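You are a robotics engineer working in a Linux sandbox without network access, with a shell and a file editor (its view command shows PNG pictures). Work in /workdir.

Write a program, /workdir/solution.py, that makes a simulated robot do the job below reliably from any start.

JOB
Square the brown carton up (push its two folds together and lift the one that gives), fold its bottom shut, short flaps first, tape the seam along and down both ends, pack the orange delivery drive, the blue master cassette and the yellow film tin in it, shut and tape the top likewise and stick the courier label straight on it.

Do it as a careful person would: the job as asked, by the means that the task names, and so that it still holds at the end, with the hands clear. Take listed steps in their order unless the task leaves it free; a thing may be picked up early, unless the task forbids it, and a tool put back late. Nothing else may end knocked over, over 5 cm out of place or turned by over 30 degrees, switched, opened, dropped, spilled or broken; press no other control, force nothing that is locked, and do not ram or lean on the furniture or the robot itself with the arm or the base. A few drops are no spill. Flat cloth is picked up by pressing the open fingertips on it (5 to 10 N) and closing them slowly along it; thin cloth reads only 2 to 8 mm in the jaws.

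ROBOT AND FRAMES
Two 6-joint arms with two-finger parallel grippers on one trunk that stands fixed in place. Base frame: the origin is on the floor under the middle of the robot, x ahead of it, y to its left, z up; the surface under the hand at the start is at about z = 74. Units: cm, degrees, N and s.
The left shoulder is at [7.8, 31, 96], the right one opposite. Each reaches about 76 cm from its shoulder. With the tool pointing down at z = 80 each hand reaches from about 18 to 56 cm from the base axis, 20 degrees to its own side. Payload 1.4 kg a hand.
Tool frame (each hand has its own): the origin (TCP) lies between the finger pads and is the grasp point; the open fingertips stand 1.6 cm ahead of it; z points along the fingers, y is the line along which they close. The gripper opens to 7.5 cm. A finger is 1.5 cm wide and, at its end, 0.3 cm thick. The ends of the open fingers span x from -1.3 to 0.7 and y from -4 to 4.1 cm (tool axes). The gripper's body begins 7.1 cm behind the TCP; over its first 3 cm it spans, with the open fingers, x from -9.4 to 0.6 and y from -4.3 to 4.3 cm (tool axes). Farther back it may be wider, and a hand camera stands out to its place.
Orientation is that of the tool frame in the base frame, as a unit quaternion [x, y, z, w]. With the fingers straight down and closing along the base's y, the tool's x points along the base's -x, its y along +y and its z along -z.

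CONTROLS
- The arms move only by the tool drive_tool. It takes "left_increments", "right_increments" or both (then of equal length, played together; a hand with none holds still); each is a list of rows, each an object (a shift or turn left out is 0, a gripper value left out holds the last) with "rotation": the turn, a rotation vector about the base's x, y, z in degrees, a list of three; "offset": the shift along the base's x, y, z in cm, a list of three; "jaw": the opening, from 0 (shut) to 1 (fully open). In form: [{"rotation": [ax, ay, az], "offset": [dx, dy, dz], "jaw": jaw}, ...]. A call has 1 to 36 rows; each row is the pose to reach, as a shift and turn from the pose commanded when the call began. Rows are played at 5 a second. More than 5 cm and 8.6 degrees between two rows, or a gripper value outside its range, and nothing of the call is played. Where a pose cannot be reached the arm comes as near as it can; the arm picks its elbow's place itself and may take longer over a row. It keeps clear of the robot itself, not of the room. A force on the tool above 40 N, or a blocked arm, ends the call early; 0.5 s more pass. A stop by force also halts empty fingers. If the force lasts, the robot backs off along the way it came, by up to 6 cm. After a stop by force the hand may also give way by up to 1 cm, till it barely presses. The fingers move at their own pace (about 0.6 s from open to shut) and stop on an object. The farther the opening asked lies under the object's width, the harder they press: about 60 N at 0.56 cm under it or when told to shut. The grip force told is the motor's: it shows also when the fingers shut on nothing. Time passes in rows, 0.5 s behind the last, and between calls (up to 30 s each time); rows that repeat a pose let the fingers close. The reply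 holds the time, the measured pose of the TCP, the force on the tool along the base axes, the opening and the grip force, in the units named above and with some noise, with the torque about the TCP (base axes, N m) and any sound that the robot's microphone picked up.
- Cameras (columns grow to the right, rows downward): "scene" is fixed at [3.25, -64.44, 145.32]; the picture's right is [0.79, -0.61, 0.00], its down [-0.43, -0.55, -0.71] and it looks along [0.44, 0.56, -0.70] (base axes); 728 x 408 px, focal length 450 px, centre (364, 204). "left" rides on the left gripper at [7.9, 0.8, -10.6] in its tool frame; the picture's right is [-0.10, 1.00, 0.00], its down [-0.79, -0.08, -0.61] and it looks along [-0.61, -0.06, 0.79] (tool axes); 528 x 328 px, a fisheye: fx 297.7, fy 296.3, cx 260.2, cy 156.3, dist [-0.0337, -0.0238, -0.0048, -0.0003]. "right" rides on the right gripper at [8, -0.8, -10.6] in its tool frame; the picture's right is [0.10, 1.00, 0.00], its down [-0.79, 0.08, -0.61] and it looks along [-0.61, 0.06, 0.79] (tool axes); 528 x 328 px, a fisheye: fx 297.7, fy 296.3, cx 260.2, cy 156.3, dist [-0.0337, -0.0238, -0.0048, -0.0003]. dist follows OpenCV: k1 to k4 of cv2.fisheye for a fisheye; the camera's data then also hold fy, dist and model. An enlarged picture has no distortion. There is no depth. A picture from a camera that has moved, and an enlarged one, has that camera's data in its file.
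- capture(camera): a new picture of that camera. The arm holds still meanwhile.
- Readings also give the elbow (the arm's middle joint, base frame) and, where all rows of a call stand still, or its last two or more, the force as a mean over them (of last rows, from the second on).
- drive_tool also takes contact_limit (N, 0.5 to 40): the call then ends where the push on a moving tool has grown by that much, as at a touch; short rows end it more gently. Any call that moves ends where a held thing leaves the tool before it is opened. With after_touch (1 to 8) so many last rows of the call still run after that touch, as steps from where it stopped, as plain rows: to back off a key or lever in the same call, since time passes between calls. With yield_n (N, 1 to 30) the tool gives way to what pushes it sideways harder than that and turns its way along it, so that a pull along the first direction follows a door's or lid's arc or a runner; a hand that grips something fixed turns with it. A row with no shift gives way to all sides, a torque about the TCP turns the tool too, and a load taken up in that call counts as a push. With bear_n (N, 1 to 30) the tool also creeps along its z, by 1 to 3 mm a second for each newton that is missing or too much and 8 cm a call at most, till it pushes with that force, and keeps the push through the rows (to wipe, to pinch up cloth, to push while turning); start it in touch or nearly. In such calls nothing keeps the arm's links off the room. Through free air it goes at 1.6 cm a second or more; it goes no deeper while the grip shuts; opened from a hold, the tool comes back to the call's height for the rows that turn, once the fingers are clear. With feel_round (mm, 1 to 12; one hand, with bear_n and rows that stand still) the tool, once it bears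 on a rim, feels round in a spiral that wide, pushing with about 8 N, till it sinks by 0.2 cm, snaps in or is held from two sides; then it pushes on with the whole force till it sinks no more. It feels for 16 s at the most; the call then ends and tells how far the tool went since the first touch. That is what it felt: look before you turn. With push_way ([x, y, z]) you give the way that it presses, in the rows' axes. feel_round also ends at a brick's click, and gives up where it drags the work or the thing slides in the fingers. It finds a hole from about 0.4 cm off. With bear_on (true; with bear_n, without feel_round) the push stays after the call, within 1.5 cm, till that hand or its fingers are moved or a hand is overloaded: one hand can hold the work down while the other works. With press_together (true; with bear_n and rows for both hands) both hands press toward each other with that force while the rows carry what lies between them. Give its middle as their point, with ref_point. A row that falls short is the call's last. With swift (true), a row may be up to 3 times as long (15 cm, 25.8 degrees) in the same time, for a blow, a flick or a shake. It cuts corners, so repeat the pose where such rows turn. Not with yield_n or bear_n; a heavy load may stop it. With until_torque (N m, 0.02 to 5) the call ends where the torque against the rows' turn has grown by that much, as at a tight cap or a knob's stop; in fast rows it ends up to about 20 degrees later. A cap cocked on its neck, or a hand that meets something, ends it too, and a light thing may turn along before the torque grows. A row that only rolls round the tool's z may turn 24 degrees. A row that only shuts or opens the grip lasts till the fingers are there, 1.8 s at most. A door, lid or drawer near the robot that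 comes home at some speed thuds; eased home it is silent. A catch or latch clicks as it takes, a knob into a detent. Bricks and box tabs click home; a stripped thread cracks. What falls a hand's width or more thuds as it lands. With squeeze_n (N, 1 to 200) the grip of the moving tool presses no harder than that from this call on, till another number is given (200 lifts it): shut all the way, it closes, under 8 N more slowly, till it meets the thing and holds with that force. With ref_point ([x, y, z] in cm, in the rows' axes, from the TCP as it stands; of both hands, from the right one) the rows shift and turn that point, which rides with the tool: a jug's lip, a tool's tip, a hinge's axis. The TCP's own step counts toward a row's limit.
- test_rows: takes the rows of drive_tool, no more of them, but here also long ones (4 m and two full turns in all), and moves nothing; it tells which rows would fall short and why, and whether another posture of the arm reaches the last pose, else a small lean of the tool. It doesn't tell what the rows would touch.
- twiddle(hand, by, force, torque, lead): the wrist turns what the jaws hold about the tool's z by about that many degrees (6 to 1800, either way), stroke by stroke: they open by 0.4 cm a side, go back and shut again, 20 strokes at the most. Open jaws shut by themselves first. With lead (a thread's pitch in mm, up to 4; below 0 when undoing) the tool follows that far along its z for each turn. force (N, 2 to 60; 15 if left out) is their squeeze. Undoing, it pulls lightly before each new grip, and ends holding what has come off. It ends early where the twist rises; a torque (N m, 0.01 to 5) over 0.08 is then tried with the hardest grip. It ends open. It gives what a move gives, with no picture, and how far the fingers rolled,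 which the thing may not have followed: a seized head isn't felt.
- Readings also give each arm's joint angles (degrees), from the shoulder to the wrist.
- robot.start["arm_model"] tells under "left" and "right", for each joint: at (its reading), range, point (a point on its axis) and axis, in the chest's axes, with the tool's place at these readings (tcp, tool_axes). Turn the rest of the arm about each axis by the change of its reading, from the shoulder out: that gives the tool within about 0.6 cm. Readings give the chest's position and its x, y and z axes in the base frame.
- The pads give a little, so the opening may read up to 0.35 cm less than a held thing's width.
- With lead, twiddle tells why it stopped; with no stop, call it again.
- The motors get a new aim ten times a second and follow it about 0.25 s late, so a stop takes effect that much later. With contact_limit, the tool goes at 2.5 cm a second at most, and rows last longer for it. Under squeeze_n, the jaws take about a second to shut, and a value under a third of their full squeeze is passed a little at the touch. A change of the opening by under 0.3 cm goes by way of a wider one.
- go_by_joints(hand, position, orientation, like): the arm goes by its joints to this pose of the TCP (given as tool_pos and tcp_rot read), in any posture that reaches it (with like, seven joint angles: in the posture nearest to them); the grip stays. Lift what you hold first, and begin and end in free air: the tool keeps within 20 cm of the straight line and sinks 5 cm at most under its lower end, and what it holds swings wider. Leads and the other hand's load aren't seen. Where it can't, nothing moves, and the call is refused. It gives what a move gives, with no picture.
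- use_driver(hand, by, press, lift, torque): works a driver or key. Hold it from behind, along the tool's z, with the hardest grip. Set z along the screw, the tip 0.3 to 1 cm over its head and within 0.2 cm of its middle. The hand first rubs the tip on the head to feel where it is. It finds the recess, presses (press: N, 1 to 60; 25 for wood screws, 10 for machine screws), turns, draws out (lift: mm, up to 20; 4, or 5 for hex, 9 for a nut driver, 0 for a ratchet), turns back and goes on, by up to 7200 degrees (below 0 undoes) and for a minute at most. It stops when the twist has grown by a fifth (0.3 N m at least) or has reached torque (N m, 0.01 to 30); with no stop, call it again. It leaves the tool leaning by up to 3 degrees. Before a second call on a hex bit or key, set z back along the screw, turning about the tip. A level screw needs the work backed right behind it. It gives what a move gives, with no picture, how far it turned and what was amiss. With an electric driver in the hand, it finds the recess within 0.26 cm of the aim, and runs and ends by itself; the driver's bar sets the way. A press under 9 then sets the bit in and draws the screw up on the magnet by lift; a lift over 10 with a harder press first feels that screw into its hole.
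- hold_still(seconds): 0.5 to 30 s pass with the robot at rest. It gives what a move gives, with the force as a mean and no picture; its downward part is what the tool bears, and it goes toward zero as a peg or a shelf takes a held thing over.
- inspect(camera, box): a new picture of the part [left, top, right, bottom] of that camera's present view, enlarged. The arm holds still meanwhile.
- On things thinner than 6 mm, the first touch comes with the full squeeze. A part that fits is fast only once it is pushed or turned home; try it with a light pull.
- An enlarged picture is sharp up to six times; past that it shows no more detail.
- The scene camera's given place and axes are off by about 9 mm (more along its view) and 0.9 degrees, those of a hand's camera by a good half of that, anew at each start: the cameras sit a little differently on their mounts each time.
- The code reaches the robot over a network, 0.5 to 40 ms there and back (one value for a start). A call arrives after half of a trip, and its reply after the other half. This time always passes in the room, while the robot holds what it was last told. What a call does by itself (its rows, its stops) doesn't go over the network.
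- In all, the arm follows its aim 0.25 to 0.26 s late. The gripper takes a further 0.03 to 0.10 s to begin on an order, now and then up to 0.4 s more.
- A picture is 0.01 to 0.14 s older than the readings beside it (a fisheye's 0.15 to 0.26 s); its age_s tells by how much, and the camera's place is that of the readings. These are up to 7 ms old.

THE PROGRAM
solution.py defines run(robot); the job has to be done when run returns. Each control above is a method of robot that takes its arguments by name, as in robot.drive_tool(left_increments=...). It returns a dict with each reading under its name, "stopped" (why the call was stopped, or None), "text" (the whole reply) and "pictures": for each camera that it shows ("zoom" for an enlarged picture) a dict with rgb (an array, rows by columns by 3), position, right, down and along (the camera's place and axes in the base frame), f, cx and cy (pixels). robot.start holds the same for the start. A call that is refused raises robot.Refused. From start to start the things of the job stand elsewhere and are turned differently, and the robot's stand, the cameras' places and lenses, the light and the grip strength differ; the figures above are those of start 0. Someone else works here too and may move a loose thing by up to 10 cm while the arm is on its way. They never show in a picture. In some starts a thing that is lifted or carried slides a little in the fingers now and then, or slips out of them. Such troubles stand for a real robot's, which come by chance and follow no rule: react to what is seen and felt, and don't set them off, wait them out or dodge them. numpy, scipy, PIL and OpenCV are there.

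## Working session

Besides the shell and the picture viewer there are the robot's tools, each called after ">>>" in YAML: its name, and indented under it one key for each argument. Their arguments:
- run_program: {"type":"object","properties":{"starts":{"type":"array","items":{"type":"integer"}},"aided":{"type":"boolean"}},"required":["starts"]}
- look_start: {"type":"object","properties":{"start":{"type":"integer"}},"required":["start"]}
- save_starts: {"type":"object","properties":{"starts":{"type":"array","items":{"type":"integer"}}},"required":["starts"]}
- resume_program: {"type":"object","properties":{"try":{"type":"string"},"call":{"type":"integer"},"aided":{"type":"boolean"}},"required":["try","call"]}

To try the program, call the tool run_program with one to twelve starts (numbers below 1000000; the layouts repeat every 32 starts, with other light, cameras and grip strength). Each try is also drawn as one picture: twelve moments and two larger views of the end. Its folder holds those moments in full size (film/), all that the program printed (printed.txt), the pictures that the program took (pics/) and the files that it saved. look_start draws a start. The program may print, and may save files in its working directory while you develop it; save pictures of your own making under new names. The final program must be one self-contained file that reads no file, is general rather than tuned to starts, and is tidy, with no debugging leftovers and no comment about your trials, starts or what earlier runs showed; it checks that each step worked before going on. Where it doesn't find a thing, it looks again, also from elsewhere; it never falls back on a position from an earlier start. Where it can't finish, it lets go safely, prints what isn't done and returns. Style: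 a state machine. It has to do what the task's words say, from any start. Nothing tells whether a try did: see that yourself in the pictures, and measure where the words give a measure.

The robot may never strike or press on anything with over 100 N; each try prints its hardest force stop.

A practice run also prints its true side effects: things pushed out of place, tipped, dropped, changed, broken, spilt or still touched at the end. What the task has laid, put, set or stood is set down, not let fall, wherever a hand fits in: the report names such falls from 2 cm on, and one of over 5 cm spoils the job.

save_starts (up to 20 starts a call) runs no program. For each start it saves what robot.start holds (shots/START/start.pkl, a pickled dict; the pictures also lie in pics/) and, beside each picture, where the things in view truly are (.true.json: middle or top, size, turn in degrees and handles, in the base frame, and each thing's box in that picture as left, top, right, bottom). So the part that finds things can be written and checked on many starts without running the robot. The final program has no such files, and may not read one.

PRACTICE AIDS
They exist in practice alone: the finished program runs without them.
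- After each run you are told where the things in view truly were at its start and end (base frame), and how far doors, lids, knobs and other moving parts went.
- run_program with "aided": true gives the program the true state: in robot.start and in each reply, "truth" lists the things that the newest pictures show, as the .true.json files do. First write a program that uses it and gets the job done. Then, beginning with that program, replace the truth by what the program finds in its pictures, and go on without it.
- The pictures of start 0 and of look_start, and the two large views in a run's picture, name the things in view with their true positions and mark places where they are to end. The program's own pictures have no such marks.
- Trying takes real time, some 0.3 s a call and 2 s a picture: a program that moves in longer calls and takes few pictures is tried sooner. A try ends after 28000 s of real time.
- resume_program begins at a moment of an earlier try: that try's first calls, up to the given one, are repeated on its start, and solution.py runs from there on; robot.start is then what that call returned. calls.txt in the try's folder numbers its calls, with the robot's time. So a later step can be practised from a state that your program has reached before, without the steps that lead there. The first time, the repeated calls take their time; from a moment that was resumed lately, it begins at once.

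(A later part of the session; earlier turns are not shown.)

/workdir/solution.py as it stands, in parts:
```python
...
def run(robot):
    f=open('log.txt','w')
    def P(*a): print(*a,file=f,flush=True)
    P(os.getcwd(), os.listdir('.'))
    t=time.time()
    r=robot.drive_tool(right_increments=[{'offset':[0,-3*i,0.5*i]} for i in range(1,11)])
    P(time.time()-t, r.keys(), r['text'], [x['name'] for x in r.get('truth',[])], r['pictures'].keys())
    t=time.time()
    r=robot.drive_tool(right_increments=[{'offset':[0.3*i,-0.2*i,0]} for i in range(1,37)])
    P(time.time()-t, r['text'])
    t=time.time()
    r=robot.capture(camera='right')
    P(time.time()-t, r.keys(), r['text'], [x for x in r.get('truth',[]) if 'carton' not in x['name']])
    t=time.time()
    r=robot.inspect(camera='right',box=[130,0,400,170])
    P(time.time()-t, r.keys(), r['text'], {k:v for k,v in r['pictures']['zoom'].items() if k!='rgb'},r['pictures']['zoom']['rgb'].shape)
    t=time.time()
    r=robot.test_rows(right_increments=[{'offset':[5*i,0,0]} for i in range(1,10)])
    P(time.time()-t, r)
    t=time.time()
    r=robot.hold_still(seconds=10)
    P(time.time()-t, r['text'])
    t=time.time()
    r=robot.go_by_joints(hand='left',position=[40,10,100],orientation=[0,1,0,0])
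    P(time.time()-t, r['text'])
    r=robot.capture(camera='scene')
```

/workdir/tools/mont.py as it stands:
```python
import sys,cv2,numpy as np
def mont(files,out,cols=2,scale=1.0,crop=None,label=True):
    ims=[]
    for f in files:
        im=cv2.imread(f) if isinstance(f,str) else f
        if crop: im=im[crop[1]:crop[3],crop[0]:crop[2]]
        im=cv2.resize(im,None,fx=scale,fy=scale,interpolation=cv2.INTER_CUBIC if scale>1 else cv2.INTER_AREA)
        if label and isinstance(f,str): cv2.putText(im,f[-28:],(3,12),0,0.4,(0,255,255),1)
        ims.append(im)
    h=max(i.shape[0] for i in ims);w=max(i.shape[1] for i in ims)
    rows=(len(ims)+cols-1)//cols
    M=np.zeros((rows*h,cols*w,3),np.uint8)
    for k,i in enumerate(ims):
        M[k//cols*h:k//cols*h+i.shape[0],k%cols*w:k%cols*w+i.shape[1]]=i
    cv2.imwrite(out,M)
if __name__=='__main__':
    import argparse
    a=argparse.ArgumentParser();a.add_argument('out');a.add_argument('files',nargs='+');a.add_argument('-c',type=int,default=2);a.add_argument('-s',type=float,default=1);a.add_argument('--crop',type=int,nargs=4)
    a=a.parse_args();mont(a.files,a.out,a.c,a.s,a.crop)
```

```bash
cd /workdir; mkdir -p src exp; cat > src/a_core.py <<'E'
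import math

import cv2
import numpy as np
from scipy.optimize import least_squares
from scipy.spatial.transform import Rotation

X, Y, Z = np.eye(3)
HANDS = ("left", "right")
DOWN = np.diag([-1.0, 1.0, -1.0])


def vec(*values):
    return np.array(values, float)


def unit(v):
    v = np.asarray(v, float)
    return v / np.linalg.norm(v)


def turn(axis, degrees):
    """Rotation matrix about an axis."""
    return cv2.Rodrigues(unit(axis) * math.radians(degrees))[0]


def from_rotvec(degrees):
    return cv2.Rodrigues(np.radians(np.asarray(degrees, float)))[0]


def to_rotvec(matrix):
    return Rotation.from_matrix(matrix).as_rotvec(degrees=True)


def wrap(degrees, period=360.0):
    return (degrees + period / 2) % period - period / 2


def heading(v):
    return math.degrees(math.atan2(v[1], v[0]))


class Pose:
    """A rigid frame: origin p and axes R (as columns)."""

    def __init__(self, p=(0, 0, 0), R=np.eye(3)):
        self.p = np.array(p, float)
        self.R = np.array(R, float)

    def __matmul__(self, other):
        if isinstance(other, Pose):
            return Pose(self.p + self.R @ other.p, self.R @ other.R)
        return np.asarray(other, float) @ self.R.T + self.p

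    def inv(self):
        return Pose(-self.R.T @ self.p, self.R.T)

    def shifted(self, offset):
        return Pose(self.p + offset, self.R)

    def turned(self, R, about):
        return Pose(about + R @ (self.p - about), R @ self.R)

    def toward(self, other, share):
        spin = from_rotvec(share * to_rotvec(other.R @ self.R.T))
        return Pose(self.p + share * (other.p - self.p), spin @ self.R)

    def gap(self, other):
        """Distance and angle to another pose."""
        return np.linalg.norm(other.p - self.p), np.linalg.norm(to_rotvec(other.R @ self.R.T))


def placing(local, at, R):
    """The pose with axes R whose point `local` lies at `at`."""
    return Pose(np.asarray(at, float) - R @ np.asarray(local, float), R)


class ArmModel:
    """Kinematics of one arm in the base frame."""

    USED = [0, 1, 3, 4, 5, 6]

    def __init__(self, model, chest):
        self.at = np.array(model["at"], float)[self.USED]
        self.low, self.high = np.array(model["range"], float)[self.USED].T
        self.points = chest @ np.array(model["point"], float)[self.USED]
        self.axes = np.array([chest.R @ unit(model["axis"][k]) for k in self.USED])
        axes = Rotation.from_matrix(np.array(model["tool_axes"]).T).as_matrix()
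        self.tool = chest @ Pose(model["tcp"], axes)

    def chain(self, joints):
        """Tool pose, and each joint's point and axis."""
        R, p = np.eye(3), np.zeros(3)
        points, axes = np.empty((6, 3)), np.empty((6, 3))
        for k, angle in enumerate(np.radians(joints - self.at)):
            points[k], axes[k] = R @ self.points[k] + p, R @ self.axes[k]
            R = R @ cv2.Rodrigues(self.axes[k] * angle)[0]
            p = points[k] - R @ self.points[k]
        return Pose(p, R) @ self.tool, points, axes

    def solve(self, goal, seed, margin=3.0):
        """Joint angles for a pose, and how far they miss it (cm, with 5 degrees as 1 cm)."""
        joints = np.clip(seed, self.low + margin, self.high - margin)
        for _ in range(30):
            pose, points, axes = self.chain(joints)
            spin = cv2.Rodrigues(goal.R @ pose.R.T)[0].ravel()
            error = np.concatenate([goal.p - pose.p, 11.5 * spin])
            miss = np.linalg.norm(error)
            if miss < 0.02:
                break
            J = np.vstack([np.cross(axes, pose.p - points).T, 11.5 * axes.T])
            step = np.degrees(np.linalg.solve(J.T @ J + 0.3 * np.eye(6), J.T @ error))
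            step *= min(1.0, 25.0 / np.abs(step).max())
            joints = np.clip(joints + step, self.low + margin, self.high - margin)
        return joints, miss

    def room(self, joints):
        """Degrees left to the nearest joint limit."""
        return min((joints - self.low).min(), (self.high - joints).min())


class Arms:
    """Both arms: keeps the last readings and the poses last commanded, and plays paths."""

    def __init__(self, robot):
        self.robot = robot
        self.reading = robot.start
        chest = Pose(robot.start["chest position"], np.array(robot.start["chest axes"]).T)
        self.model = {h: ArmModel(robot.start["arm_model"][h], chest) for h in HANDS}
        self.aim = {h: self.pose(h) for h in HANDS}

    def pose(self, hand):
        axes = Rotation.from_quat(self.reading[hand + "_tcp_rot"]).as_matrix()
        return Pose(self.reading[hand + "_tool_pos"], axes)

    def joints(self, hand):
        return np.array(self.reading[hand + "_joint angles"], float)[ArmModel.USED]

    def force(self, hand):
        return np.array(self.reading.get(hand + "_mean force", self.reading[hand + "_force"]), float)

    def width(self, hand):
        return self.reading[hand + "_width"]

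    def play(self, rows, jaws=None, **options):
        """Play rows of poses, {hand: [Pose]}; returns why the arms stopped early, or None."""
        jaws = jaws or {}
        count = len(next(iter(rows.values())))
        size = math.ceil(count / math.ceil(count / 36))
        for first in range(0, count, size):
            call = {}
            for hand, poses in rows.items():
                begin = self.aim[hand]
                call[hand + "_increments"] = [
                    {"offset": (pose.p - begin.p).tolist(),
                     "rotation": to_rotvec(pose.R @ begin.R.T).tolist(),
                     **({"jaw": float(jaws[hand])} if hand in jaws else {})}
                    for pose in poses[first:first + size]]
            self.reading = self.robot.drive_tool(**call, **options)
            stopped = self.reading["stopped"]
            for hand, poses in rows.items():
                lost = stopped or hand + " hand out of reach" in self.reading["text"]
                self.aim[hand] = self.pose(hand) if lost else poses[first:first + size][-1]
            if stopped:
                return stopped
        return None

    def move(self, left=None, right=None, speed=15.0, spin=38.0, jaws=None, dwell=0, **options):
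        """Go straight through waypoints (a pose or a list for each hand) at cm/s and degrees/s."""
        paths = {hand: [self.aim[hand]] + (path if isinstance(path, list) else [path])
                 for hand, path in zip(HANDS, (left, right)) if path is not None}
        legs = max(len(path) for path in paths.values())
        paths = {hand: path + path[-1:] * (legs - len(path)) for hand, path in paths.items()}
        clock = [0.0]
        for k in range(1, legs):
            gaps = np.array([path[k - 1].gap(path[k]) for path in paths.values()])
            clock.append(clock[-1] + max((gaps / (speed, spin)).max(), 1e-3))
        count = math.ceil(5 * clock[-1])
        places = np.interp(np.arange(1, count + 1) / count * clock[-1], clock, np.arange(legs))
        rows = {hand: [] for hand in paths}
        for place in list(places) + [legs - 1] * dwell:
            k = min(int(place), legs - 2)
            for hand, path in paths.items():
                rows[hand].append(path[k].toward(path[k + 1], place - k))
        return self.play(rows, jaws, **options)

    def grip(self, rows=1, options=None, **jaws):
        """Set the jaws (0 shut to 1 open) with the arms at rest."""
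        return self.play({hand: [self.aim[hand]] * rows for hand in jaws}, jaws, **(options or {}))
E
cat > src/z_dev.py <<'E'

# ---------------- development only ----------------
import pickle, os, time, glob
np.set_printoptions(precision=2, suppress=True, linewidth=200)
_LOG = None
def log(*a):
    global _LOG
    if _LOG is None: _LOG = open('log.txt', 'a')
    print(*a, file=_LOG, flush=True)

class Spy:
    """Wraps robot: numbers calls, keeps truth, saves everything."""
    def __init__(self, robot, resume=None):
        self._r = robot; self.Refused = robot.Refused; self.start = dict(robot.start); self.n = 0
        self.T = {}; self.rec = []; self.saved = None
        if resume:
            d = glob.glob('/workdir/runs/%03d_*' % resume[0])[0]; self.n = resume[1]
            self.rec = [r for r in pickle.load(open(d + '/rec.pkl', 'rb')) if r['n'] <= self.n]
            if 'arm_model' not in self.start: self.start['arm_model'] = self.rec[0]['reply']['arm_model']
            for r in self.rec:
                self._truth(r['reply'])
            for r in self.rec[::-1]:
                if 'left_tool_pos' in r['reply']:
                    for k, v in r['reply'].items(): self.start.setdefault(k, v)
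                    break
            self.saved = self.rec[-1].get('state')
        else:
            self.rec.append(dict(n=0, name='start', args={}, reply=self._strip(self.start)))
        self._truth(self.start)
    def _strip(self, r):
        r = dict(r); r['pictures'] = {c: {k: v for k, v in p.items() if k != 'rgb'} for c, p in r.get('pictures', {}).items()}
        return r
    def _truth(self, r):
        self.fresh = set()
        for t in r.get('truth', []) or []:
            n = t['name'].replace('brown carton ', '').replace('brown ', ''); self.T[n] = t; self.fresh.add(n)
    def __getattr__(self, name):
        f = getattr(self._r, name)
        def call(**k):
            try: r = f(**k)
            except self.Refused as e:
                self.n += 1; log('REFUSED', name, e); raise
            self.n += 1; self._truth(r)
            self.rec.append(dict(n=self.n, name=name, args=k, reply=self._strip(r)))
            for c, p in r.get('pictures', {}).items():
                os.makedirs('my', exist_ok=True); cv2.imwrite('my/%03d_%s.png' % (self.n, k.get('camera', c)), p['rgb'][:, :, ::-1])
            if r.get('stopped'): log('  #%d stopped: %s' % (self.n, r['stopped']))
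            for line in r['text'].split('\n'):
                if not line.startswith(('t:', 'left_', 'right_', 'chest', 'taken')) and 'joints allow' not in line and 'times; it' not in line and line != r.get('stopped'): log('  #%d' % self.n, line[:200])
            return r
        return call
    def mark(self, state):
        self.rec[-1]['state'] = state
    def save(self):
        pickle.dump(self.rec, open('rec.pkl', 'wb'))
    def carton(self):
        T = self.T
        def a(n): return ('%d' % T[n]['now'] + ('' if n in self.fresh else '?')) if n in T else '-'
        c = T.get('carton', {})
        return 'box %s%s yaw %s tilt %s walls %s bot(LRFB) %s top %s' % (c.get('centre'), '' if 'carton' in self.fresh else '?', c.get('yaw'), c.get('tilt'), '/'.join(a(w + ' wall') for w in ('left', 'right', 'back')),
            '/'.join(a(w + ' bottom flap') for w in ('left', 'right', 'front', 'back')), '/'.join(a(w + ' top flap') for w in ('left', 'right', 'front', 'back')))

def show(A, tag='', hands=HANDS, box=True):
    s = A.robot
    s.mark({'aim': {h: (A.aim[h].p, A.aim[h].R) for h in HANDS}})
    t = '#%d t%.0f %s ' % (s.n, A.reading['t'], tag)
    for h in hands:
        P = A.pose(h); t += '%s p%s d%s r%s F%s w%.2f | ' % (h[0].upper(), P.p.round(1), (P.p - A.aim[h].p).round(1), to_rotvec(P.R @ A.aim[h].R.T).round(0), A.force(h).round(0), A.width(h))
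    log(' '.join(t.split()).replace('[ ', '[').replace(' ]', ']').replace('. ', ' ').replace('.]', ']'), s.carton() if box else '')

def begin(robot, resume=None):
    s = Spy(robot, resume); A = Arms(s)
    if s.saved: A.aim = {h: Pose(*s.saved['aim'][h]) for h in HANDS}
    elif resume: log('no saved aim')
    return s, A
E
cat > tools/build.py <<'E'
import sys,glob
# build.py exp/file.py [run call]
src=''.join(open(f).read()+'\n\n' for f in sorted(glob.glob('/workdir/src/*.py')))
res=(int(sys.argv[2]),int(sys.argv[3])) if len(sys.argv)>3 else None
src+='\nRESUME=%r\n'%(res,)+open(sys.argv[1]).read()+'''

def run(robot):
    s, A = begin(robot, RESUME)
    try: main(s, A)
    except Exception:
        import traceback; log(traceback.format_exc())
    finally: s.save()
'''
open('/workdir/solution.py','w').write(src); compile(src,'solution.py','exec')
E
cat > tools/lib.py <<'E'
import glob as _g
for _f in sorted(_g.glob('/workdir/src/*.py')): exec(compile(open(_f).read(),_f,'exec'))
import json
def load_start(n):
    d=pickle.load(open(f'/workdir/shots/{n}/start.pkl','rb')); T={}
    for c in ['scene','left','right']:
        for t in json.load(open(f'/workdir/shots/{n}/pics/000_{c}.true.json'))['things']: T[t['name'].replace('brown carton ','').replace('brown ','')]=t
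    return d,T
def rundir(n): return glob.glob('/workdir/runs/%03d_*'%n)[0]
def load_rec(n): return {r['n']:r for r in pickle.load(open(rundir(n)+'/rec.pkl','rb'))}
def load_pic(n,k,rec=None):
    r=(rec or load_rec(n))[k]; p=dict(next(iter(r['reply']['pictures'].values())))
    p['rgb']=cv2.imread(glob.glob(rundir(n)+'/my/%03d_*.png'%k)[0])[:,:,::-1].copy(); return p
def truth_of(r): return {t['name'].replace('brown carton ','').replace('brown ',''):t for t in r['reply'].get('truth',[])}
_d,_=load_start(0)
MODEL={h:ArmModel(_d['arm_model'][h],Pose(_d['chest position'])) for h in HANDS}
E
cat > exp/e1.py <<'E'
def proj(p,P):
    d=P-p['position']; z=d@p['along']; return p['cx']+p['f']*(d@p['right'])/z, p['cy']+p['f']*(d@p['down'])/z
def main(s,A):
    sc=s.start['pictures']['scene']
    def snap(c,w=130):
        u,v=proj(sc,c); u=min(max(u,w*1.78),728-w*1.78); v=min(max(v,w),408-w)
        s.inspect(camera='scene',box=[int(u-w*1.78),int(v-w),int(u+w*1.78),int(v+w)])
    # gun from above
    A.move(right=Pose([38,-36,88],DOWN)); show(A,'gun',['right'],0); s.capture(camera='right'); s.inspect(camera='right',box=[120,0,400,280])
    A.move(right=Pose([50,-36,84],turn(Y,15)@DOWN)); show(A,'gun',['right'],0); s.inspect(camera='right',box=[160,0,360,200])
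    A.move(right=Pose([56,-40,85],turn(Z,90)@DOWN)); show(A,'gun',['right'],0); s.inspect(camera='right',box=[160,0,360,200])
    A.move(right=Pose([42,-18,86],turn(Z,90)@DOWN))
    for yaw,j in ((90,1),(40,1),(-5,1),(-50,0),(-95,0)):
        A.move(right=Pose([42,-15,80],turn(Z,yaw)@DOWN),jaws={'right':j}); show(A,str(yaw),['right'],0); snap(A.pose('right')@vec(-2,0,-7),90)
E
python3 tools/build.py exp/e1.py
```

```text
(no output)
```

>>> run_program:
  starts: [7]
  aided: true

```text
start 7: the program ran to its end; ended at 18 s after 18 calls; force stops 0; side effects: none; picture: runs/004_start7/film.png
truly, at the start (base frame, cm): brown carton middle [38.5, -2.8, 74.2], turned -79.0 degrees; orange delivery drive middle [51.6, 28.0, 75.0], turned -88.0 degrees; brown carton inside top [34.4, -3.6, 80.8], turned -79.0 degrees; blue master cassette middle [37.4, 24.3, 74.8], turned -139.0 degrees; yellow film tin middle [60.0, 6.1, 75.0], turned -176.0 degrees; courier label middle [59.3, 22.2, 81.5], turned -86.0 degrees; brown carton front bottom flap middle [30.5, -4.3, 74.2], turned to 0.0 degrees (shut 90.0, open 0.0); brown carton back bottom flap middle [32.9, -17.1, 75.0], turned to 0.0 degrees (shut 90.0, open 0.0); brown carton left bottom flap middle [30.2, -0.8, 74.8], turned to 0.0 degrees (shut 90.0, open 0.0); brown carton back wall middle [40.9, -15.5, 75.0], turned to 178.0 degrees (shut 90.0, open 0.0); brown carton left wall middle [37.8, 0.7, 74.8], turned to 2.0 degrees (shut 90.0, open 0.0); brown carton right bottom flap middle [34.0, -20.4, 74.4], turned to -0.0 degrees (shut 90.0, open 0.0); brown carton right wall middle [41.6, -19.0, 74.4], turned to 2.0 degrees (shut 90.0, open 0.0); brown carton front top flap middle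 [46.5, -1.2, 74.2], turned to 0.0 degrees (shut 90.0, open 0.0); brown carton left top flap middle [45.4, 2.1, 74.8], turned to 0.0 degrees (shut 90.0, open 0.0); brown carton back top flap middle [48.9, -14.0, 75.0], turned to 0.0 degrees (shut 90.0, open 0.0)
truly, at the end (base frame, cm): brown carton middle [38.5, -2.8, 74.2], turned -79.0 degrees; orange delivery drive middle [51.6, 28.0, 75.0], turned -88.0 degrees; brown carton inside top [34.4, -3.6, 80.8], turned -79.0 degrees; blue master cassette middle [37.4, 24.3, 74.8], turned -139.0 degrees; courier label middle [59.3, 22.2, 81.5], turned -86.0 degrees; brown carton back wall middle [40.9, -15.5, 75.0], turned to 178.0 degrees (shut 90.0, open 0.0); brown carton right wall middle [41.6, -19.0, 74.4], turned to 2.0 degrees (shut 90.0, open 0.0); brown carton back bottom flap middle [32.9, -17.1, 75.0], turned to 0.0 degrees (shut 90.0, open 0.0); brown carton right bottom flap middle [34.0, -20.4, 74.4], turned to -0.0 degrees (shut 90.0, open 0.0); brown carton back top flap middle [48.9, -14.0, 75.0], turned to 0.0 degrees (shut 90.0, open 0.0); brown carton right top flap middle [49.2, -17.5, 74.4], turned to -0.0 degrees (shut 90.0, open 0.0); brown carton front bottom flap middle [30.5, -4.3, 74.2], turned to 0.0 degrees (shut 90.0, open 0.0); brown carton front top flap middle [46.5, -1.2, 74.2], turned to 0.0 degrees (shut 90.0, open 0.0); brown carton left wall middle [37.8, 0.7, 74.8], turned to 2.0 degrees (shut 90.0, open 0.0); brown carton left bottom flap middle [30.2, -0.8, 74.8], turned to 0.0 degrees (shut 90.0, open 0.0); brown carton left top flap middle [45.4, 2.1, 74.8], turned to 0.0 degrees (shut 90.0, open 0.0)
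truly, parts that move: brown carton front bottom flap turns from 90 (shut) to 0 (open) degrees: 0 at the start, 0 to 0 on the way, 0 at the end; brown carton back bottom flap turns from 90 (shut) to 0 (open) degrees: 0 at the start, 0 to 0 on the way, 0 at the end; brown carton left bottom flap turns from 90 (shut) to 0 (open) degrees: 0 at the start, 0 to 0 on the way, 0 at the end; brown carton back wall turns from 90 (shut) to 0 (open) degrees: 178 at the start, 178 to 178 on the way, 178 at the end; brown carton left wall turns from 90 (shut) to 0 (open) degrees: 2 at the start, 2 to 2 on the way, 2 at the end; brown carton right bottom flap turns from 90 (shut) to 0 (open) degrees: -0 at the start, -0 to -0 on the way, -0 at the end; brown carton right wall turns from 90 (shut) to 0 (open) degrees: 2 at the start, 2 to 2 on the way, 2 at the end; brown carton front top flap turns from 90 (shut) to 0 (open) degrees: 0 at the start, 0 to 0 on the way, 0 at the end
```

```bash
cd /workdir; cat runs/004*/log.txt; python3 tools/mont.py tmp/a.png runs/004*/my/*right.png; python3 tools/mont.py tmp/b.png runs/004*/my/*scene.png -c 3 --crop 120 0 620 408
```

```text
#1 t2 gun R p[37.9 -35.9 88.1] d[-0.1 0.1 0.1] r[-0 -0 -0] F[2 0 -1] w7.50 | 
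  #4 right hand out of reach, approached as far as the arm can: row 5 (row 5: joint 4 at its end (1 is at the shoulder); short by 2.6 cm and 3.0 degrees)
#4 t4 gun R p[49.7 -36.1 84.3] d[0 0 0] r[0 0 0] F[-3 1 -1] w7.50 | 
#6 t7 gun R p[53.9 -39.6 85.5] d[-2.1 0.4 0.5] r[-6 1 -0] F[0 -0 1] w7.50 | 
#9 t11 90 R p[40 -14.8 80.8] d[-2 0.2 0.8] r[-6 0 0] F[-1 -1 1] w7.50 | 
#11 t13 40 R p[39.9 -14.7 80.8] d[-2.1 0.3 0.8] r[-4 5 1] F[-1 -1 -0] w7.50 | 
#13 t15 -5 R p[39.8 -14.9 80.5] d[-2.2 0.1 0.5] r[1 7 0] F[4 1 -0] w7.50 | 
#15 t16 -50 R p[39.8 -14.9 80.4] d[-2.2 0.1 0.4] r[5 4 0] F[3 2 -1] w0.00 | 
#17 t18 -95 R p[39.8 -15 80.5] d[-2.2 0 0.5] r[6 -1 0] F[4 0 -2] w0.00 | 
```

View /workdir/tmp/a.png

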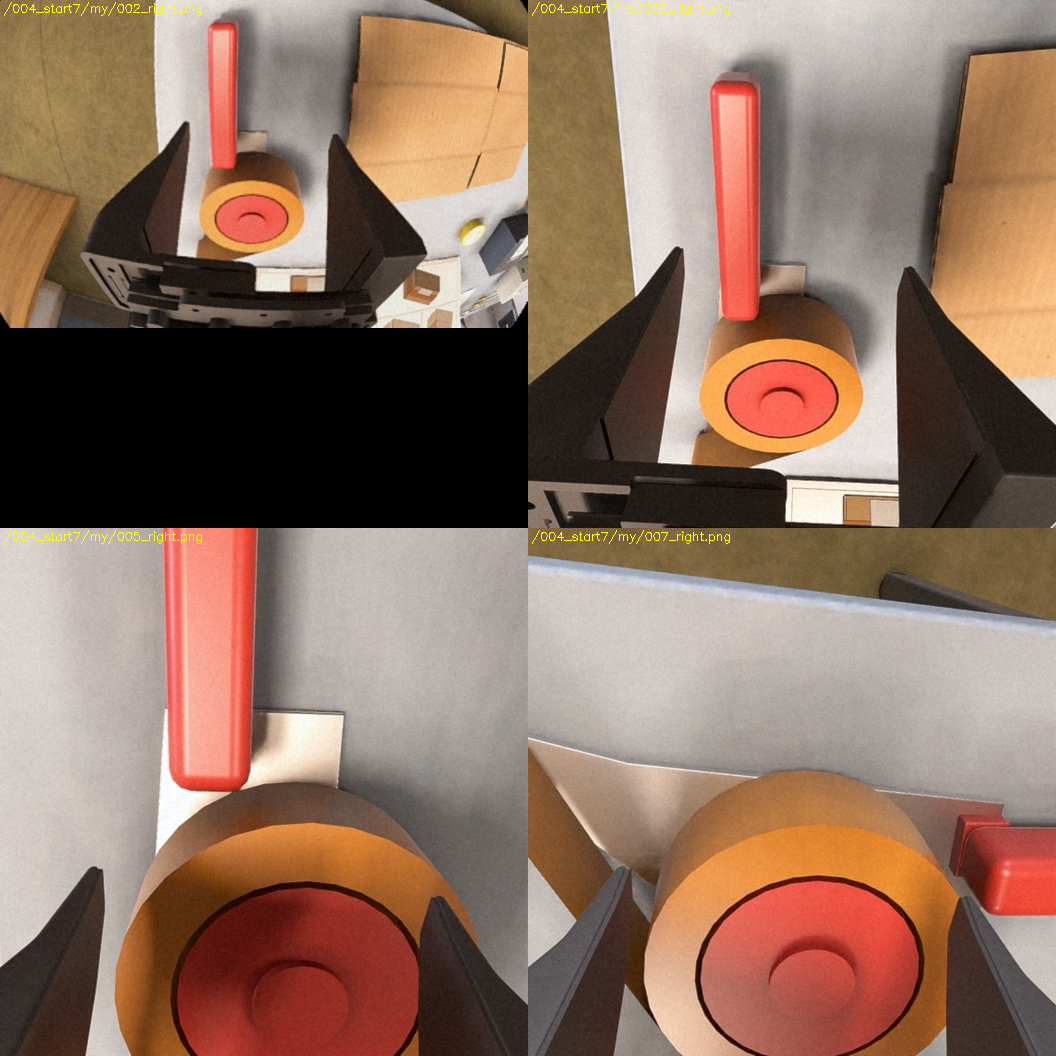

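View /workdir/tmp/b.png

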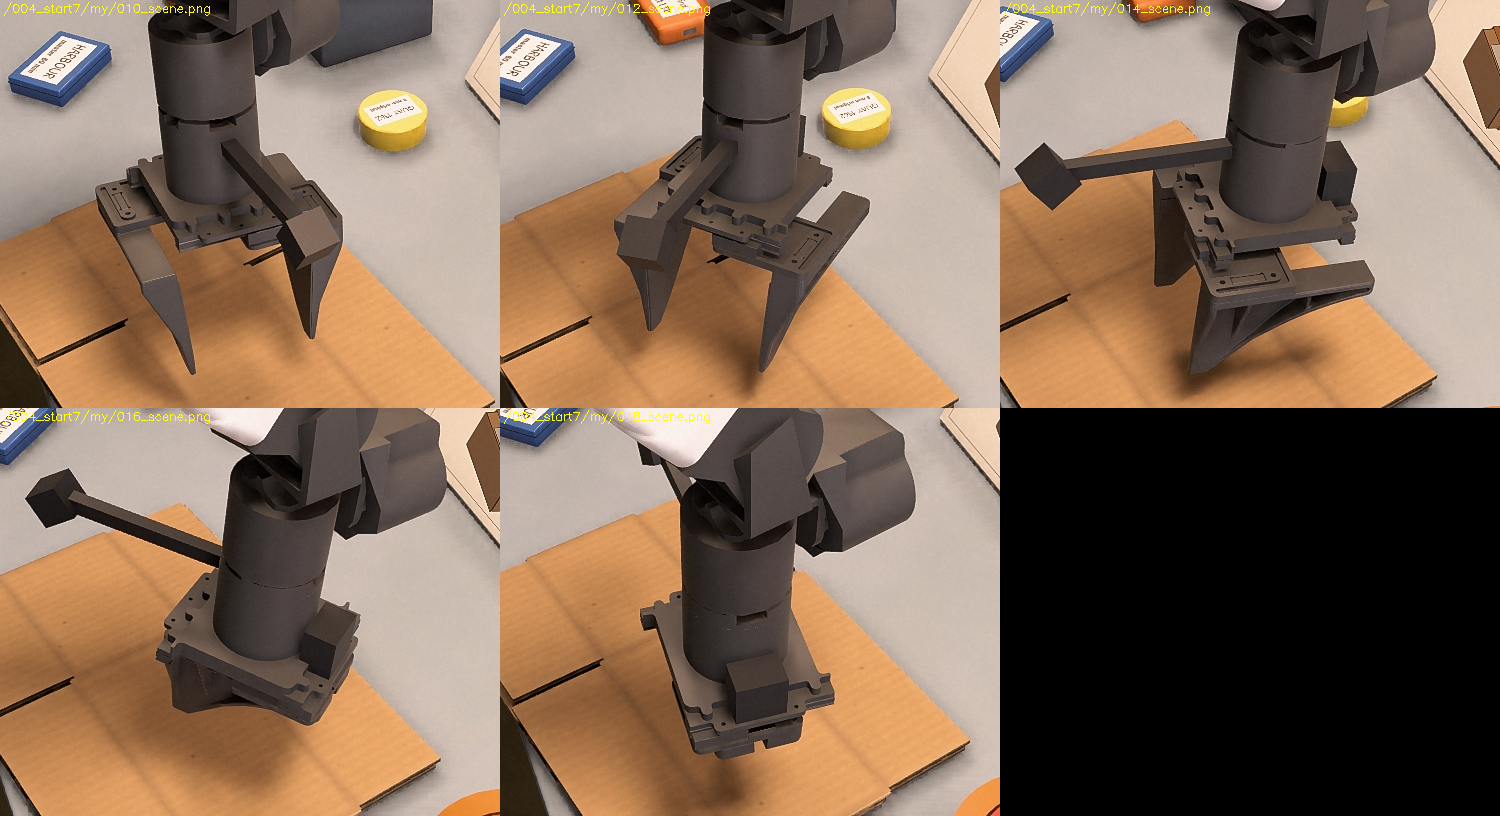

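```bash
cd /workdir; cat >> src/z_dev.py <<'E'

def proj(p,P):
    d=P-p['position']; z=d@p['along']; return p['cx']+p['f']*(d@p['right'])/z, p['cy']+p['f']*(d@p['down'])/z
def snap(s,c,cm=22):
    sc=s.rec[0]['reply']['pictures']['scene']; c=np.array(c,float)
    w=min(203,cm*sc['f']/((c-sc['position'])@sc['along']))
    u,v=proj(sc,c); u=min(max(u,w*1.78),728-w*1.78); v=min(max(v,w),408-w)
    return s.inspect(camera='scene',box=[int(u-w*1.78),int(v-w),int(u+w*1.78),int(v+w)])
E
cat > exp/e2.py <<'E'
TIP=vec(-0.3,0,1.6)
def main(s,A):
    c=s.T['carton']; F=vec(*c['centre'][:2],74); yaw=c['yaw']+90
    Rz=turn(Z,yaw); w=Rz@X; u=-Rz@Y
    def L(a,z,t=10): return placing(TIP,F+a*u+z*Z,Rz@turn(X,-t)@turn(Y,-10)@DOWN)
    def R(a,z,t=0): return placing(TIP,F+a*u+z*Z,Rz@turn(X,t)@turn(Y,-10)@DOWN)
    A.move(left=L(-12,10),right=R(25,10),jaws={'left':0,'right':0},speed=22); show(A,'above')
    A.move(left=L(-12,1),right=R(25,1)); show(A,'near')
    for z in (0.3,-0.2,-0.7):
        A.move(left=L(-12,z),right=R(25,z),speed=3); show(A,'z%.1f'%z)
    A.move(left=L(-10.2,-0.6),right=R(23.4,-0.4),speed=3); show(A,'touch')
    A.move(left=L(-9.7,-0.6),right=R(22.7,-0.2),speed=3); show(A,'push')
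    for th in (8,16,30,45,60,75,90,105,120):
        t=math.radians(th); r=13.3 if th<50 else 13.3-(th-45)/45*2 if th<90 else 11.3
        A.move(left=L(-9.7,-0.5,min(58,10+th*0.5)),right=R(10+r*math.cos(t)-(0.6 if th<50 else -0.5),r*math.sin(t)-(0.5 if th<50 else 0),min(20,th/3)),speed=5); show(A,'th%d'%th)
        if th in (16,60,120): snap(s,F+5*u+8*Z)
    for th in (105,90,75,60):
        t=math.radians(th); r=11.3
        A.move(right=R(10.5+r*math.cos(t),r*math.sin(t),40),speed=5); show(A,'back%d'%th,['right'])
    snap(s,F+5*u+8*Z)
E
python3 tools/build.py exp/e2.py; cat > tools/last.sh <<'E'
#!/bin/bash
# last.sh [cols] [scale]: log of the newest run, montage of its pictures
cd /workdir; d=$(ls -d runs/* | tail -1); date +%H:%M; echo $d; cat $d/log.txt
ls $d/my/*.png >/dev/null 2>&1 && python3 tools/mont.py tmp/a.png $d/my/*.png -c ${1:-2} -s ${2:-1}
true
E
chmod +x tools/last.sh
```

```text
(no output)
```

>>> run_program:
  starts: [7]
  aided: true

```text
start 7: the program ran to its end; ended at 25 s after 24 calls; force stops 1, the hardest at 40 N; side effects: cc carton left is still touched; picture: runs/005_start7/film.png
truly, at the start (base frame, cm): brown carton middle [38.5, -2.8, 74.2], turned -79.0 degrees; orange delivery drive middle [51.6, 28.0, 75.0], turned -88.0 degrees; brown carton inside top [34.4, -3.6, 80.8], turned -79.0 degrees; blue master cassette middle [37.4, 24.3, 74.8], turned -139.0 degrees; yellow film tin middle [60.0, 6.1, 75.0], turned -176.0 degrees; courier label middle [59.3, 22.2, 81.5], turned -86.0 degrees; brown carton front bottom flap middle [30.5, -4.3, 74.2], turned to 0.0 degrees (shut 90.0, open 0.0); brown carton back bottom flap middle [32.9, -17.1, 75.0], turned to 0.0 degrees (shut 90.0, open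 0.0); brown carton left bottom flap middle [30.2, -0.8, 74.8], turned to 0.0 degrees (shut 90.0, open 0.0); brown carton back wall middle [40.9, -15.5, 75.0], turned to 178.0 degrees (shut 90.0, open 0.0); brown carton left wall middle [37.8, 0.7, 74.8], turned to 2.0 degrees (shut 90.0, open 0.0); brown carton right bottom flap middle [34.0, -20.4, 74.4], turned to -0.0 degrees (shut 90.0, open 0.0); brown carton right wall middle [41.6, -19.0, 74.4], turned to 2.0 degrees (shut 90.0, open 0.0); brown carton front top flap middle [46.5, -1.2, 74.2], turned to 0.0 degrees (shut 90.0, open 0.0); brown carton left top flap middle [45.4, 2.1, 74.8], turned to 0.0 degrees (shut 90.0, open 0.0); brown carton back top flap middle [48.9, -14.0, 75.0], turned to 0.0 degrees (shut 90.0, open 0.0)
truly, at the end (base frame, cm): brown carton middle [38.6, -3.1, 74.2], turned -80.0 degrees; orange delivery drive middle [51.6, 28.0, 75.0], turned -88.0 degrees; brown carton inside top [34.5, -3.9, 80.8], turned -80.0 degrees; blue master cassette middle [37.4, 24.3, 74.8], turned -139.0 degrees; yellow film tin middle [60.0, 6.1, 75.0], turned -176.0 degrees; courier label middle [59.3, 22.2, 81.5], turned -86.0 degrees; brown carton left wall middle [38.0, 0.3, 74.8], turned to 2.0 degrees (shut 90.0, open 0.0); brown carton right wall middle [41.6, -19.4, 74.4], turned to 2.0 degrees (shut 90.0, open 0.0); brown carton back wall middle [40.9, -15.9, 75.0], turned to 178.0 degrees (shut 90.0, open 0.0); brown carton left top flap middle [45.6, 1.7, 74.8], turned to 0.0 degrees (shut 90.0, open 0.0); brown carton left bottom flap middle [30.4, -1.0, 74.8], turned to 0.0 degrees (shut 90.0, open 0.0); brown carton right bottom flap middle [33.9, -20.7, 74.4], turned to -0.0 degrees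 (shut 90.0, open 0.0); brown carton back bottom flap middle [32.9, -17.4, 75.0], turned to 0.0 degrees (shut 90.0, open 0.0); brown carton right top flap middle [49.2, -18.0, 74.4], turned to -0.0 degrees (shut 90.0, open 0.0); brown carton back top flap middle [48.9, -14.4, 75.0], turned to 0.0 degrees (shut 90.0, open 0.0); brown carton front top flap middle [46.6, -1.7, 74.2], turned to 0.0 degrees (shut 90.0, open 0.0)
truly, parts that move: brown carton front bottom flap turns from 90 (shut) to 0 (open) degrees: 0 at the start, 0 to 0 on the way, 0 at the end; brown carton back bottom flap turns from 90 (shut) to 0 (open) degrees: 0 at the start, 0 to 0 on the way, 0 at the end; brown carton left bottom flap turns from 90 (shut) to 0 (open) degrees: 0 at the start, 0 to 0 on the way, 0 at the end; brown carton back wall turns from 90 (shut) to 0 (open) degrees: 178 at the start, 178 to 178 on the way, 178 at the end; brown carton left wall turns from 90 (shut) to 0 (open) degrees: 2 at the start, 2 to 2 on the way, 2 at the end; brown carton right bottom flap turns from 90 (shut) to 0 (open) degrees: -0 at the start, -0 to -0 on the way, -0 at the end; brown carton right wall turns from 90 (shut) to 0 (open) degrees: 2 at the start, 2 to 2 on the way, 2 at the end; brown carton front top flap turns from 90 (shut) to 0 (open) degrees: 0 at the start, 0 to 0 on the way, 0 at the end
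```

```bash
/workdir/tools/last.sh
```

```text
03:29
runs/005_start7
#1 t3 above L p[35.3 9.3 85.4] d[-0.3 0.2 -0.1] r[-0 0 -0] F[-3 1 -0] w0.00 | R p[42.5 -27.7 85.6] d[-0.2 -0.2 0] r[-0 -0 -0] F[4 0 0] w0.00 | box [38.5, -2.8, 74.2] yaw -79.0 tilt 0 walls 2/2/178 bot(LRFB) 0/0/0?/0 top 0/0/0?/0
#2 t4 near L p[35.8 8.8 76.7] d[0.2 -0.3 0.2] r[-0 -0 -0] F[0 0 2] w0.00 | R p[42.8 -27.3 76.8] d[0.1 0.1 0.3] r[-0 -0 -0] F[1 -1 1] w0.00 | box [38.5, -2.8, 74.2] yaw -79.0 tilt 0 walls 2/2/178 bot(LRFB) 0/0/0/0 top 0/0/0?/0?
#3 t5 z0.3 L p[35.8 9 76] d[0.2 -0.1 0.1] r[-0 -0 0] F[1 1 0] w0.00 | R p[42.8 -27.4 76.2] d[0.1 0.1 0.3] r[-0 -1 -0] F[-0 -1 0] w0.00 | box [38.5, -2.8, 74.2] yaw -79.0 tilt 0 walls 2/2/178 bot(LRFB) 0/0/0/0 top 0/0/0?/0?
#4 t6 z-0.2 L p[35.8 9 75.8] d[0.2 -0.2 0.5] r[-0 -0 0] F[2 -0 3] w0.00 | R p[42.7 -27.4 75.7] d[0 0.1 0.4] r[-0 -0 -0] F[-4 0 4] w0.00 | box [38.5, -2.8, 74.2] yaw -79.0 tilt 0 walls 2/2/178 bot(LRFB) 0/0/0/0 top 0/0/0?/0?
#5 t6 z-0.7 L p[35.8 8.9 75.7] d[0.2 -0.2 0.9] r[-1 -0 0] F[-1 1 7] w0.00 | R p[42.8 -27.5 75.7] d[0 -0 0.9] r[-0 -0 -0] F[-1 1 7] w0.00 | box [38.5, -2.8, 74.2] yaw -79.0 tilt 0 walls 2/2/178 bot(LRFB) 0/0/0/0 top 0/0/0?/0?
#6 t8 touch L p[35.7 8.6 75.8] d[-0.3 1.3 0.9] r[2 1 -0] F[-3 5 8] w0.00 | R p[42.7 -26.8 75.7] d[0.3 -1 0.6] r[-2 -0 -0] F[2 -1 3] w0.00 | box [38.5, -2.8, 74.2] yaw -79.0 tilt 0 walls 2/2/178 bot(LRFB) 0/0/0?/0 top 0/0/0?/0
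#7 t9 push L p[35.7 8.6 75.8] d[-0.3 1.7 0.9] r[3 1 0] F[-3 6 10] w0.00 | R p[42.7 -26.2 75.8] d[0.4 -1.1 0.5] r[-2 -1 -0] F[1 -2 2] w0.00 | box [38.5, -2.8, 74.2] yaw -79.0 tilt 0 walls 2/2/178 bot(LRFB) 0/0/0?/0 top 0/0/0?/0
#8 t10 th8 L p[35.7 8.7 75.8] d[-0.3 1.7 0.8] r[4 1 1] F[-1 3 11] w0.00 | R p[42 -25.3 76.4] d[-0.3 -0.2 -0.5] r[-1 0 0] F[-1 0 -1] w0.00 | box [38.4, -2.5, 74.2] yaw -79.0 tilt 0 walls 2/2/178 bot(LRFB) 0/0/0?/0 top 0/0/0?/0
#9 t10 th16 L p[35.7 8.8 75.8] d[-0.3 1.7 0.8] r[4 1 1] F[1 5 12] w0.00 | R p[42 -24.9 78.4] d[-0.1 -0 -0.3] r[-0 0 -0] F[-1 0 -2] w0.00 | box [38.4, -2.4, 74.2] yaw -79.0 tilt 0 walls 2/2/178 bot(LRFB) 0/0/0?/0 top 0/0/0?/0
#11 t12 th30 L p[35.7 9.1 75.7] d[-0.3 1.8 0.8] r[3 2 1] F[-2 10 17] w0.00 | R p[41.9 -23.7 81.3] d[-0.1 0 -0.3] r[-0 0 0] F[-4 -1 0] w0.00 | box [38.4, -2.4, 74.2] yaw -79.0 tilt 0 walls 2/2/178 bot(LRFB) 0/0/0/0 top 0/0/0?/0
  #12 stopped: stopped in row 4 (left hand): the force on the tool passed its limit at 40 N (the readings are from after the stop); the commanded pose is now the measured one
  #12 stops so far: 1, the hardest at 40 N
#12 t14 th45 L p[36 8.9 76.1] d[0 0 0] r[0 0 0] F[0 -0 0] w0.00 | R p[41.6 -21.9 84] d[0 0 0] r[0 0 0] F[0 1 0] w0.00 | box [38.4, -2.4, 74.2] yaw -79.0 tilt 0 walls 2/2/178 bot(LRFB) 0/0/0/0 top 0/0/0?/0
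  #13 stops so far: 1, the hardest at 40 N
#13 t15 th60 L p[36.4 8.4 75.6] d[0.6 0.8 0.9] r[-1 -0 1] F[-3 8 10] w0.00 | R p[41.1 -20 86] d[-0.1 -0.1 -0.3] r[-0 0 0] F[2 -0 -1] w0.00 | box [38.4, -2.4, 74.2] yaw -79.0 tilt 0 walls 2/2/178 bot(LRFB) 0/0/0/0 top 0/0/0/0?
  #15 stops so far: 1, the hardest at 40 N
#15 t16 th75 L p[36.9 7.9 75.4] d[1 0.2 0.9] r[-1 -2 1] F[0 4 7] w0.00 | R p[40.4 -16.7 86.9] d[-0.2 0.1 -0.1] r[0 0 0] F[1 0 -2] w0.00 | box [38.5, -2.8, 74.2] yaw -80.0 tilt 0 walls 2/2/178 bot(LRFB) 0/0/0/0 top 0/0?/0/0
  #16 stops so far: 1, the hardest at 40 N
#16 t18 th90 L p[37 7.9 75.3] d[1.1 0.1 0.9] r[-1 -2 0] F[0 3 8] w0.00 | R p[39.9 -13.7 86.7] d[-0.1 0 -0] r[0 0 0] F[-2 -1 -1] w0.00 | box [38.6, -3.0, 74.2] yaw -80.0 tilt 0 walls 2/2/178 bot(LRFB) 0/0/0/0 top 0/0?/0/0
  #17 stops so far: 1, the hardest at 40 N
#17 t19 th105 L p[36.9 7.9 75.2] d[1.1 -0 0.9] r[-1 -3 0] F[2 1 5] w0.00 | R p[39.3 -10.9 86.4] d[-0.2 -0 0.1] r[0 0 0] F[-2 -1 0] w0.00 | box [38.6, -3.1, 74.2] yaw -80.0 tilt 0 walls 2/2/178 bot(LRFB) 0/0/0/0 top 0/0?/0/0
  #18 stops so far: 1, the hardest at 40 N
#18 t20 th120 L p[36.9 7.9 75.2] d[1.1 -0 0.9] r[-1 -3 0] F[0 3 4] w0.00 | R p[38.8 -8.1 85.5] d[-0.1 0.1 0.3] r[1 -0 0] F[0 0 0] w0.00 | box [38.6, -3.1, 74.2] yaw -80.0 tilt 0 walls 2/2/178 bot(LRFB) 0/0/0/0 top 0/0?/0/0
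  #20 stops so far: 1, the hardest at 40 N
#20 t21 back105 R p[39.6 -11.2 86.4] d[-0 0.1 0.3] r[-0 -0 0] F[-1 0 0] w0.00 | box [38.6, -3.1, 74.2] yaw -80.0 tilt 0 walls 2/2/178 bot(LRFB) 0/0/0/0 top 0/0?/0/0
  #21 stops so far: 1, the hardest at 40 N
#21 t22 back90 R p[39.9 -14.1 86.4] d[-0.2 0.1 -0.1] r[-0 -0 0] F[-3 0 -0] w0.00 | box [38.6, -3.1, 74.2] yaw -80.0 tilt 0 walls 2/2/178 bot(LRFB) 0/0/0/0 top 0/0?/0/0
  #22 stops so far: 1, the hardest at 40 N
#22 t24 back75 R p[40.5 -17.1 86] d[-0.2 -0 -0.1] r[-0 -0 0] F[-1 1 0] w0.00 | box [38.6, -3.1, 74.2] yaw -80.0 tilt 0 walls 2/2/178 bot(LRFB) 0/0/0?/0 top 0/0/0/0
  #23 stops so far: 1, the hardest at 40 N
#23 t25 back60 R p[41.1 -19.6 85] d[-0.1 0.1 0.1] r[-0 -0 -0] F[-1 1 1] w0.00 | box [38.6, -3.1, 74.2] yaw -80.0 tilt 0 walls 2/2/178 bot(LRFB) 0/0/0?/0 top 0/0/0/0
```

View /workdir/tmp/a.png

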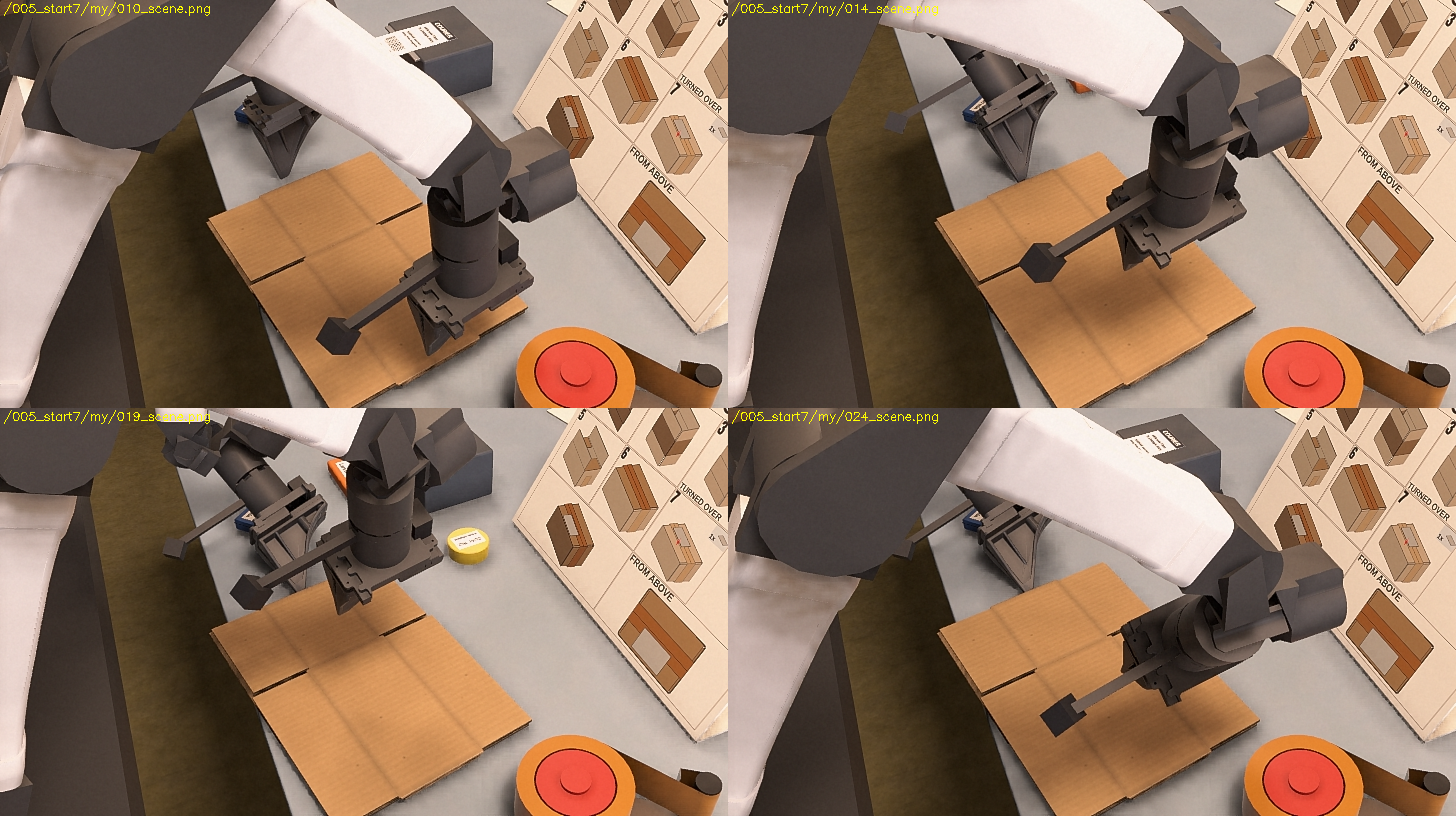

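```bash
cd /workdir; sed -i "s/'chest', 'taken'))/'chest', 'taken', 'stops so far'))/" src/z_dev.py; cat > tmp/k.py <<'E'
exec(open('/workdir/tools/lib.py').read())
rec=load_rec(5)
st=rec[0]['reply']; M={h:ArmModel(st['arm_model'][h],Pose(st['chest position'])) for h in HANDS}
D=[];Tq=[]
for n,r in rec.items():
    if 'state' not in r or n>11: continue
    for h in HANDS:
        y=r['reply']; q=np.array(y[h+'_joint angles'])[ArmModel.USED]
        P,pts,ax=M[h].chain(q); meas=Pose(y[h+'_tool_pos'],Rotation.from_quat(y[h+'_tcp_rot']).as_matrix())
        qa,m=M[h].solve(Pose(*r['state']['aim'][h]),q)
        J=np.vstack([np.cross(ax,P.p-pts).T/100,ax.T]); tau=J.T@np.r_[y[h+'_force'],y[h+'_wrist_torque']]
        D.append(np.radians(q-qa));Tq.append(tau)
        if n in(1,3,5,7,9,11): print(n,h[0],'fk err',np.round(P.gap(meas),2),'dq',(q-qa).round(1),'tau',tau.round(2))
D=np.array(D);Tq=np.array(Tq);print((D*Tq).sum(0)/(D*D).sum(0))
E
python3 tmp/k.py
```

```text
1 l fk err [0.05 0.09] dq [-0.1 -0.5  1.  -0.4 -0.3 -0.2] tau [ 0.3   0.58  1.29  0.83 -0.11 -0.14]
1 r fk err [0.03 0.08] dq [-0.2 -0.4  0.5 -0.1  0.3 -0.1] tau [-0.05 -0.4  -1.37 -0.94  0.03  0.  ]
3 l fk err [0.05 0.08] dq [ 0.1 -0.1 -0.4  0.2 -0.2  0.1] tau [-0.32 -0.1  -0.14 -0.05  0.14 -0.03]
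3 r fk err [0.05 0.11] dq [ 0.2 -0.7  0.1  0.1  0.4  0.3] tau [-0.31  0.07  0.14  0.11  0.13 -0.01]
5 l fk err [0.03 0.13] dq [-0.  -1.4 -0.4  1.4 -0.3  0.1] tau [-0.02 -1.91 -0.63  0.26 -0.17  0.03]
5 r fk err [0.05 0.13] dq [ 0.1 -1.3 -0.1  1.3  0.4  0.2] tau [ 0.4  -2.25 -0.82  0.35 -0.15  0.05]
7 l fk err [0.01 0.05] dq [-0.9 -2.   0.2  4.1  2.  -1.3] tau [-1.23 -2.16  0.48  1.24  0.41 -0.3 ]
7 r fk err [0.04 0.16] dq [-0.7 -0.5 -0.4  0.6  2.2 -0.7] tau [-0.58 -0.68 -0.53 -0.11  0.32 -0.13]
9 l fk err [0.03 0.12] dq [-0.9 -2.  -0.6  5.7  2.4 -1. ] tau [-1.72 -3.6  -1.65  0.1   0.37 -0.03]
9 r fk err [0.05 0.07] dq [0.  0.3 0.  0.1 0.3 0.1] tau [0.12 0.91 0.69 0.08 0.03 0.01]
11 l fk err [0.03 0.12] dq [-1.5 -2.6 -0.2  6.   1.7 -1. ] tau [-2.35 -4.2  -0.64  0.71  0.23 -0.19]
11 r fk err [0.03 0.07] dq [ 0.2  0.4  0.2 -0.3  0.2 -0. ] tau [-0.11  0.44  1.31  0.84  0.13  0.03]
[69.03 79.27 78.25  6.85  7.46  8.45]
```

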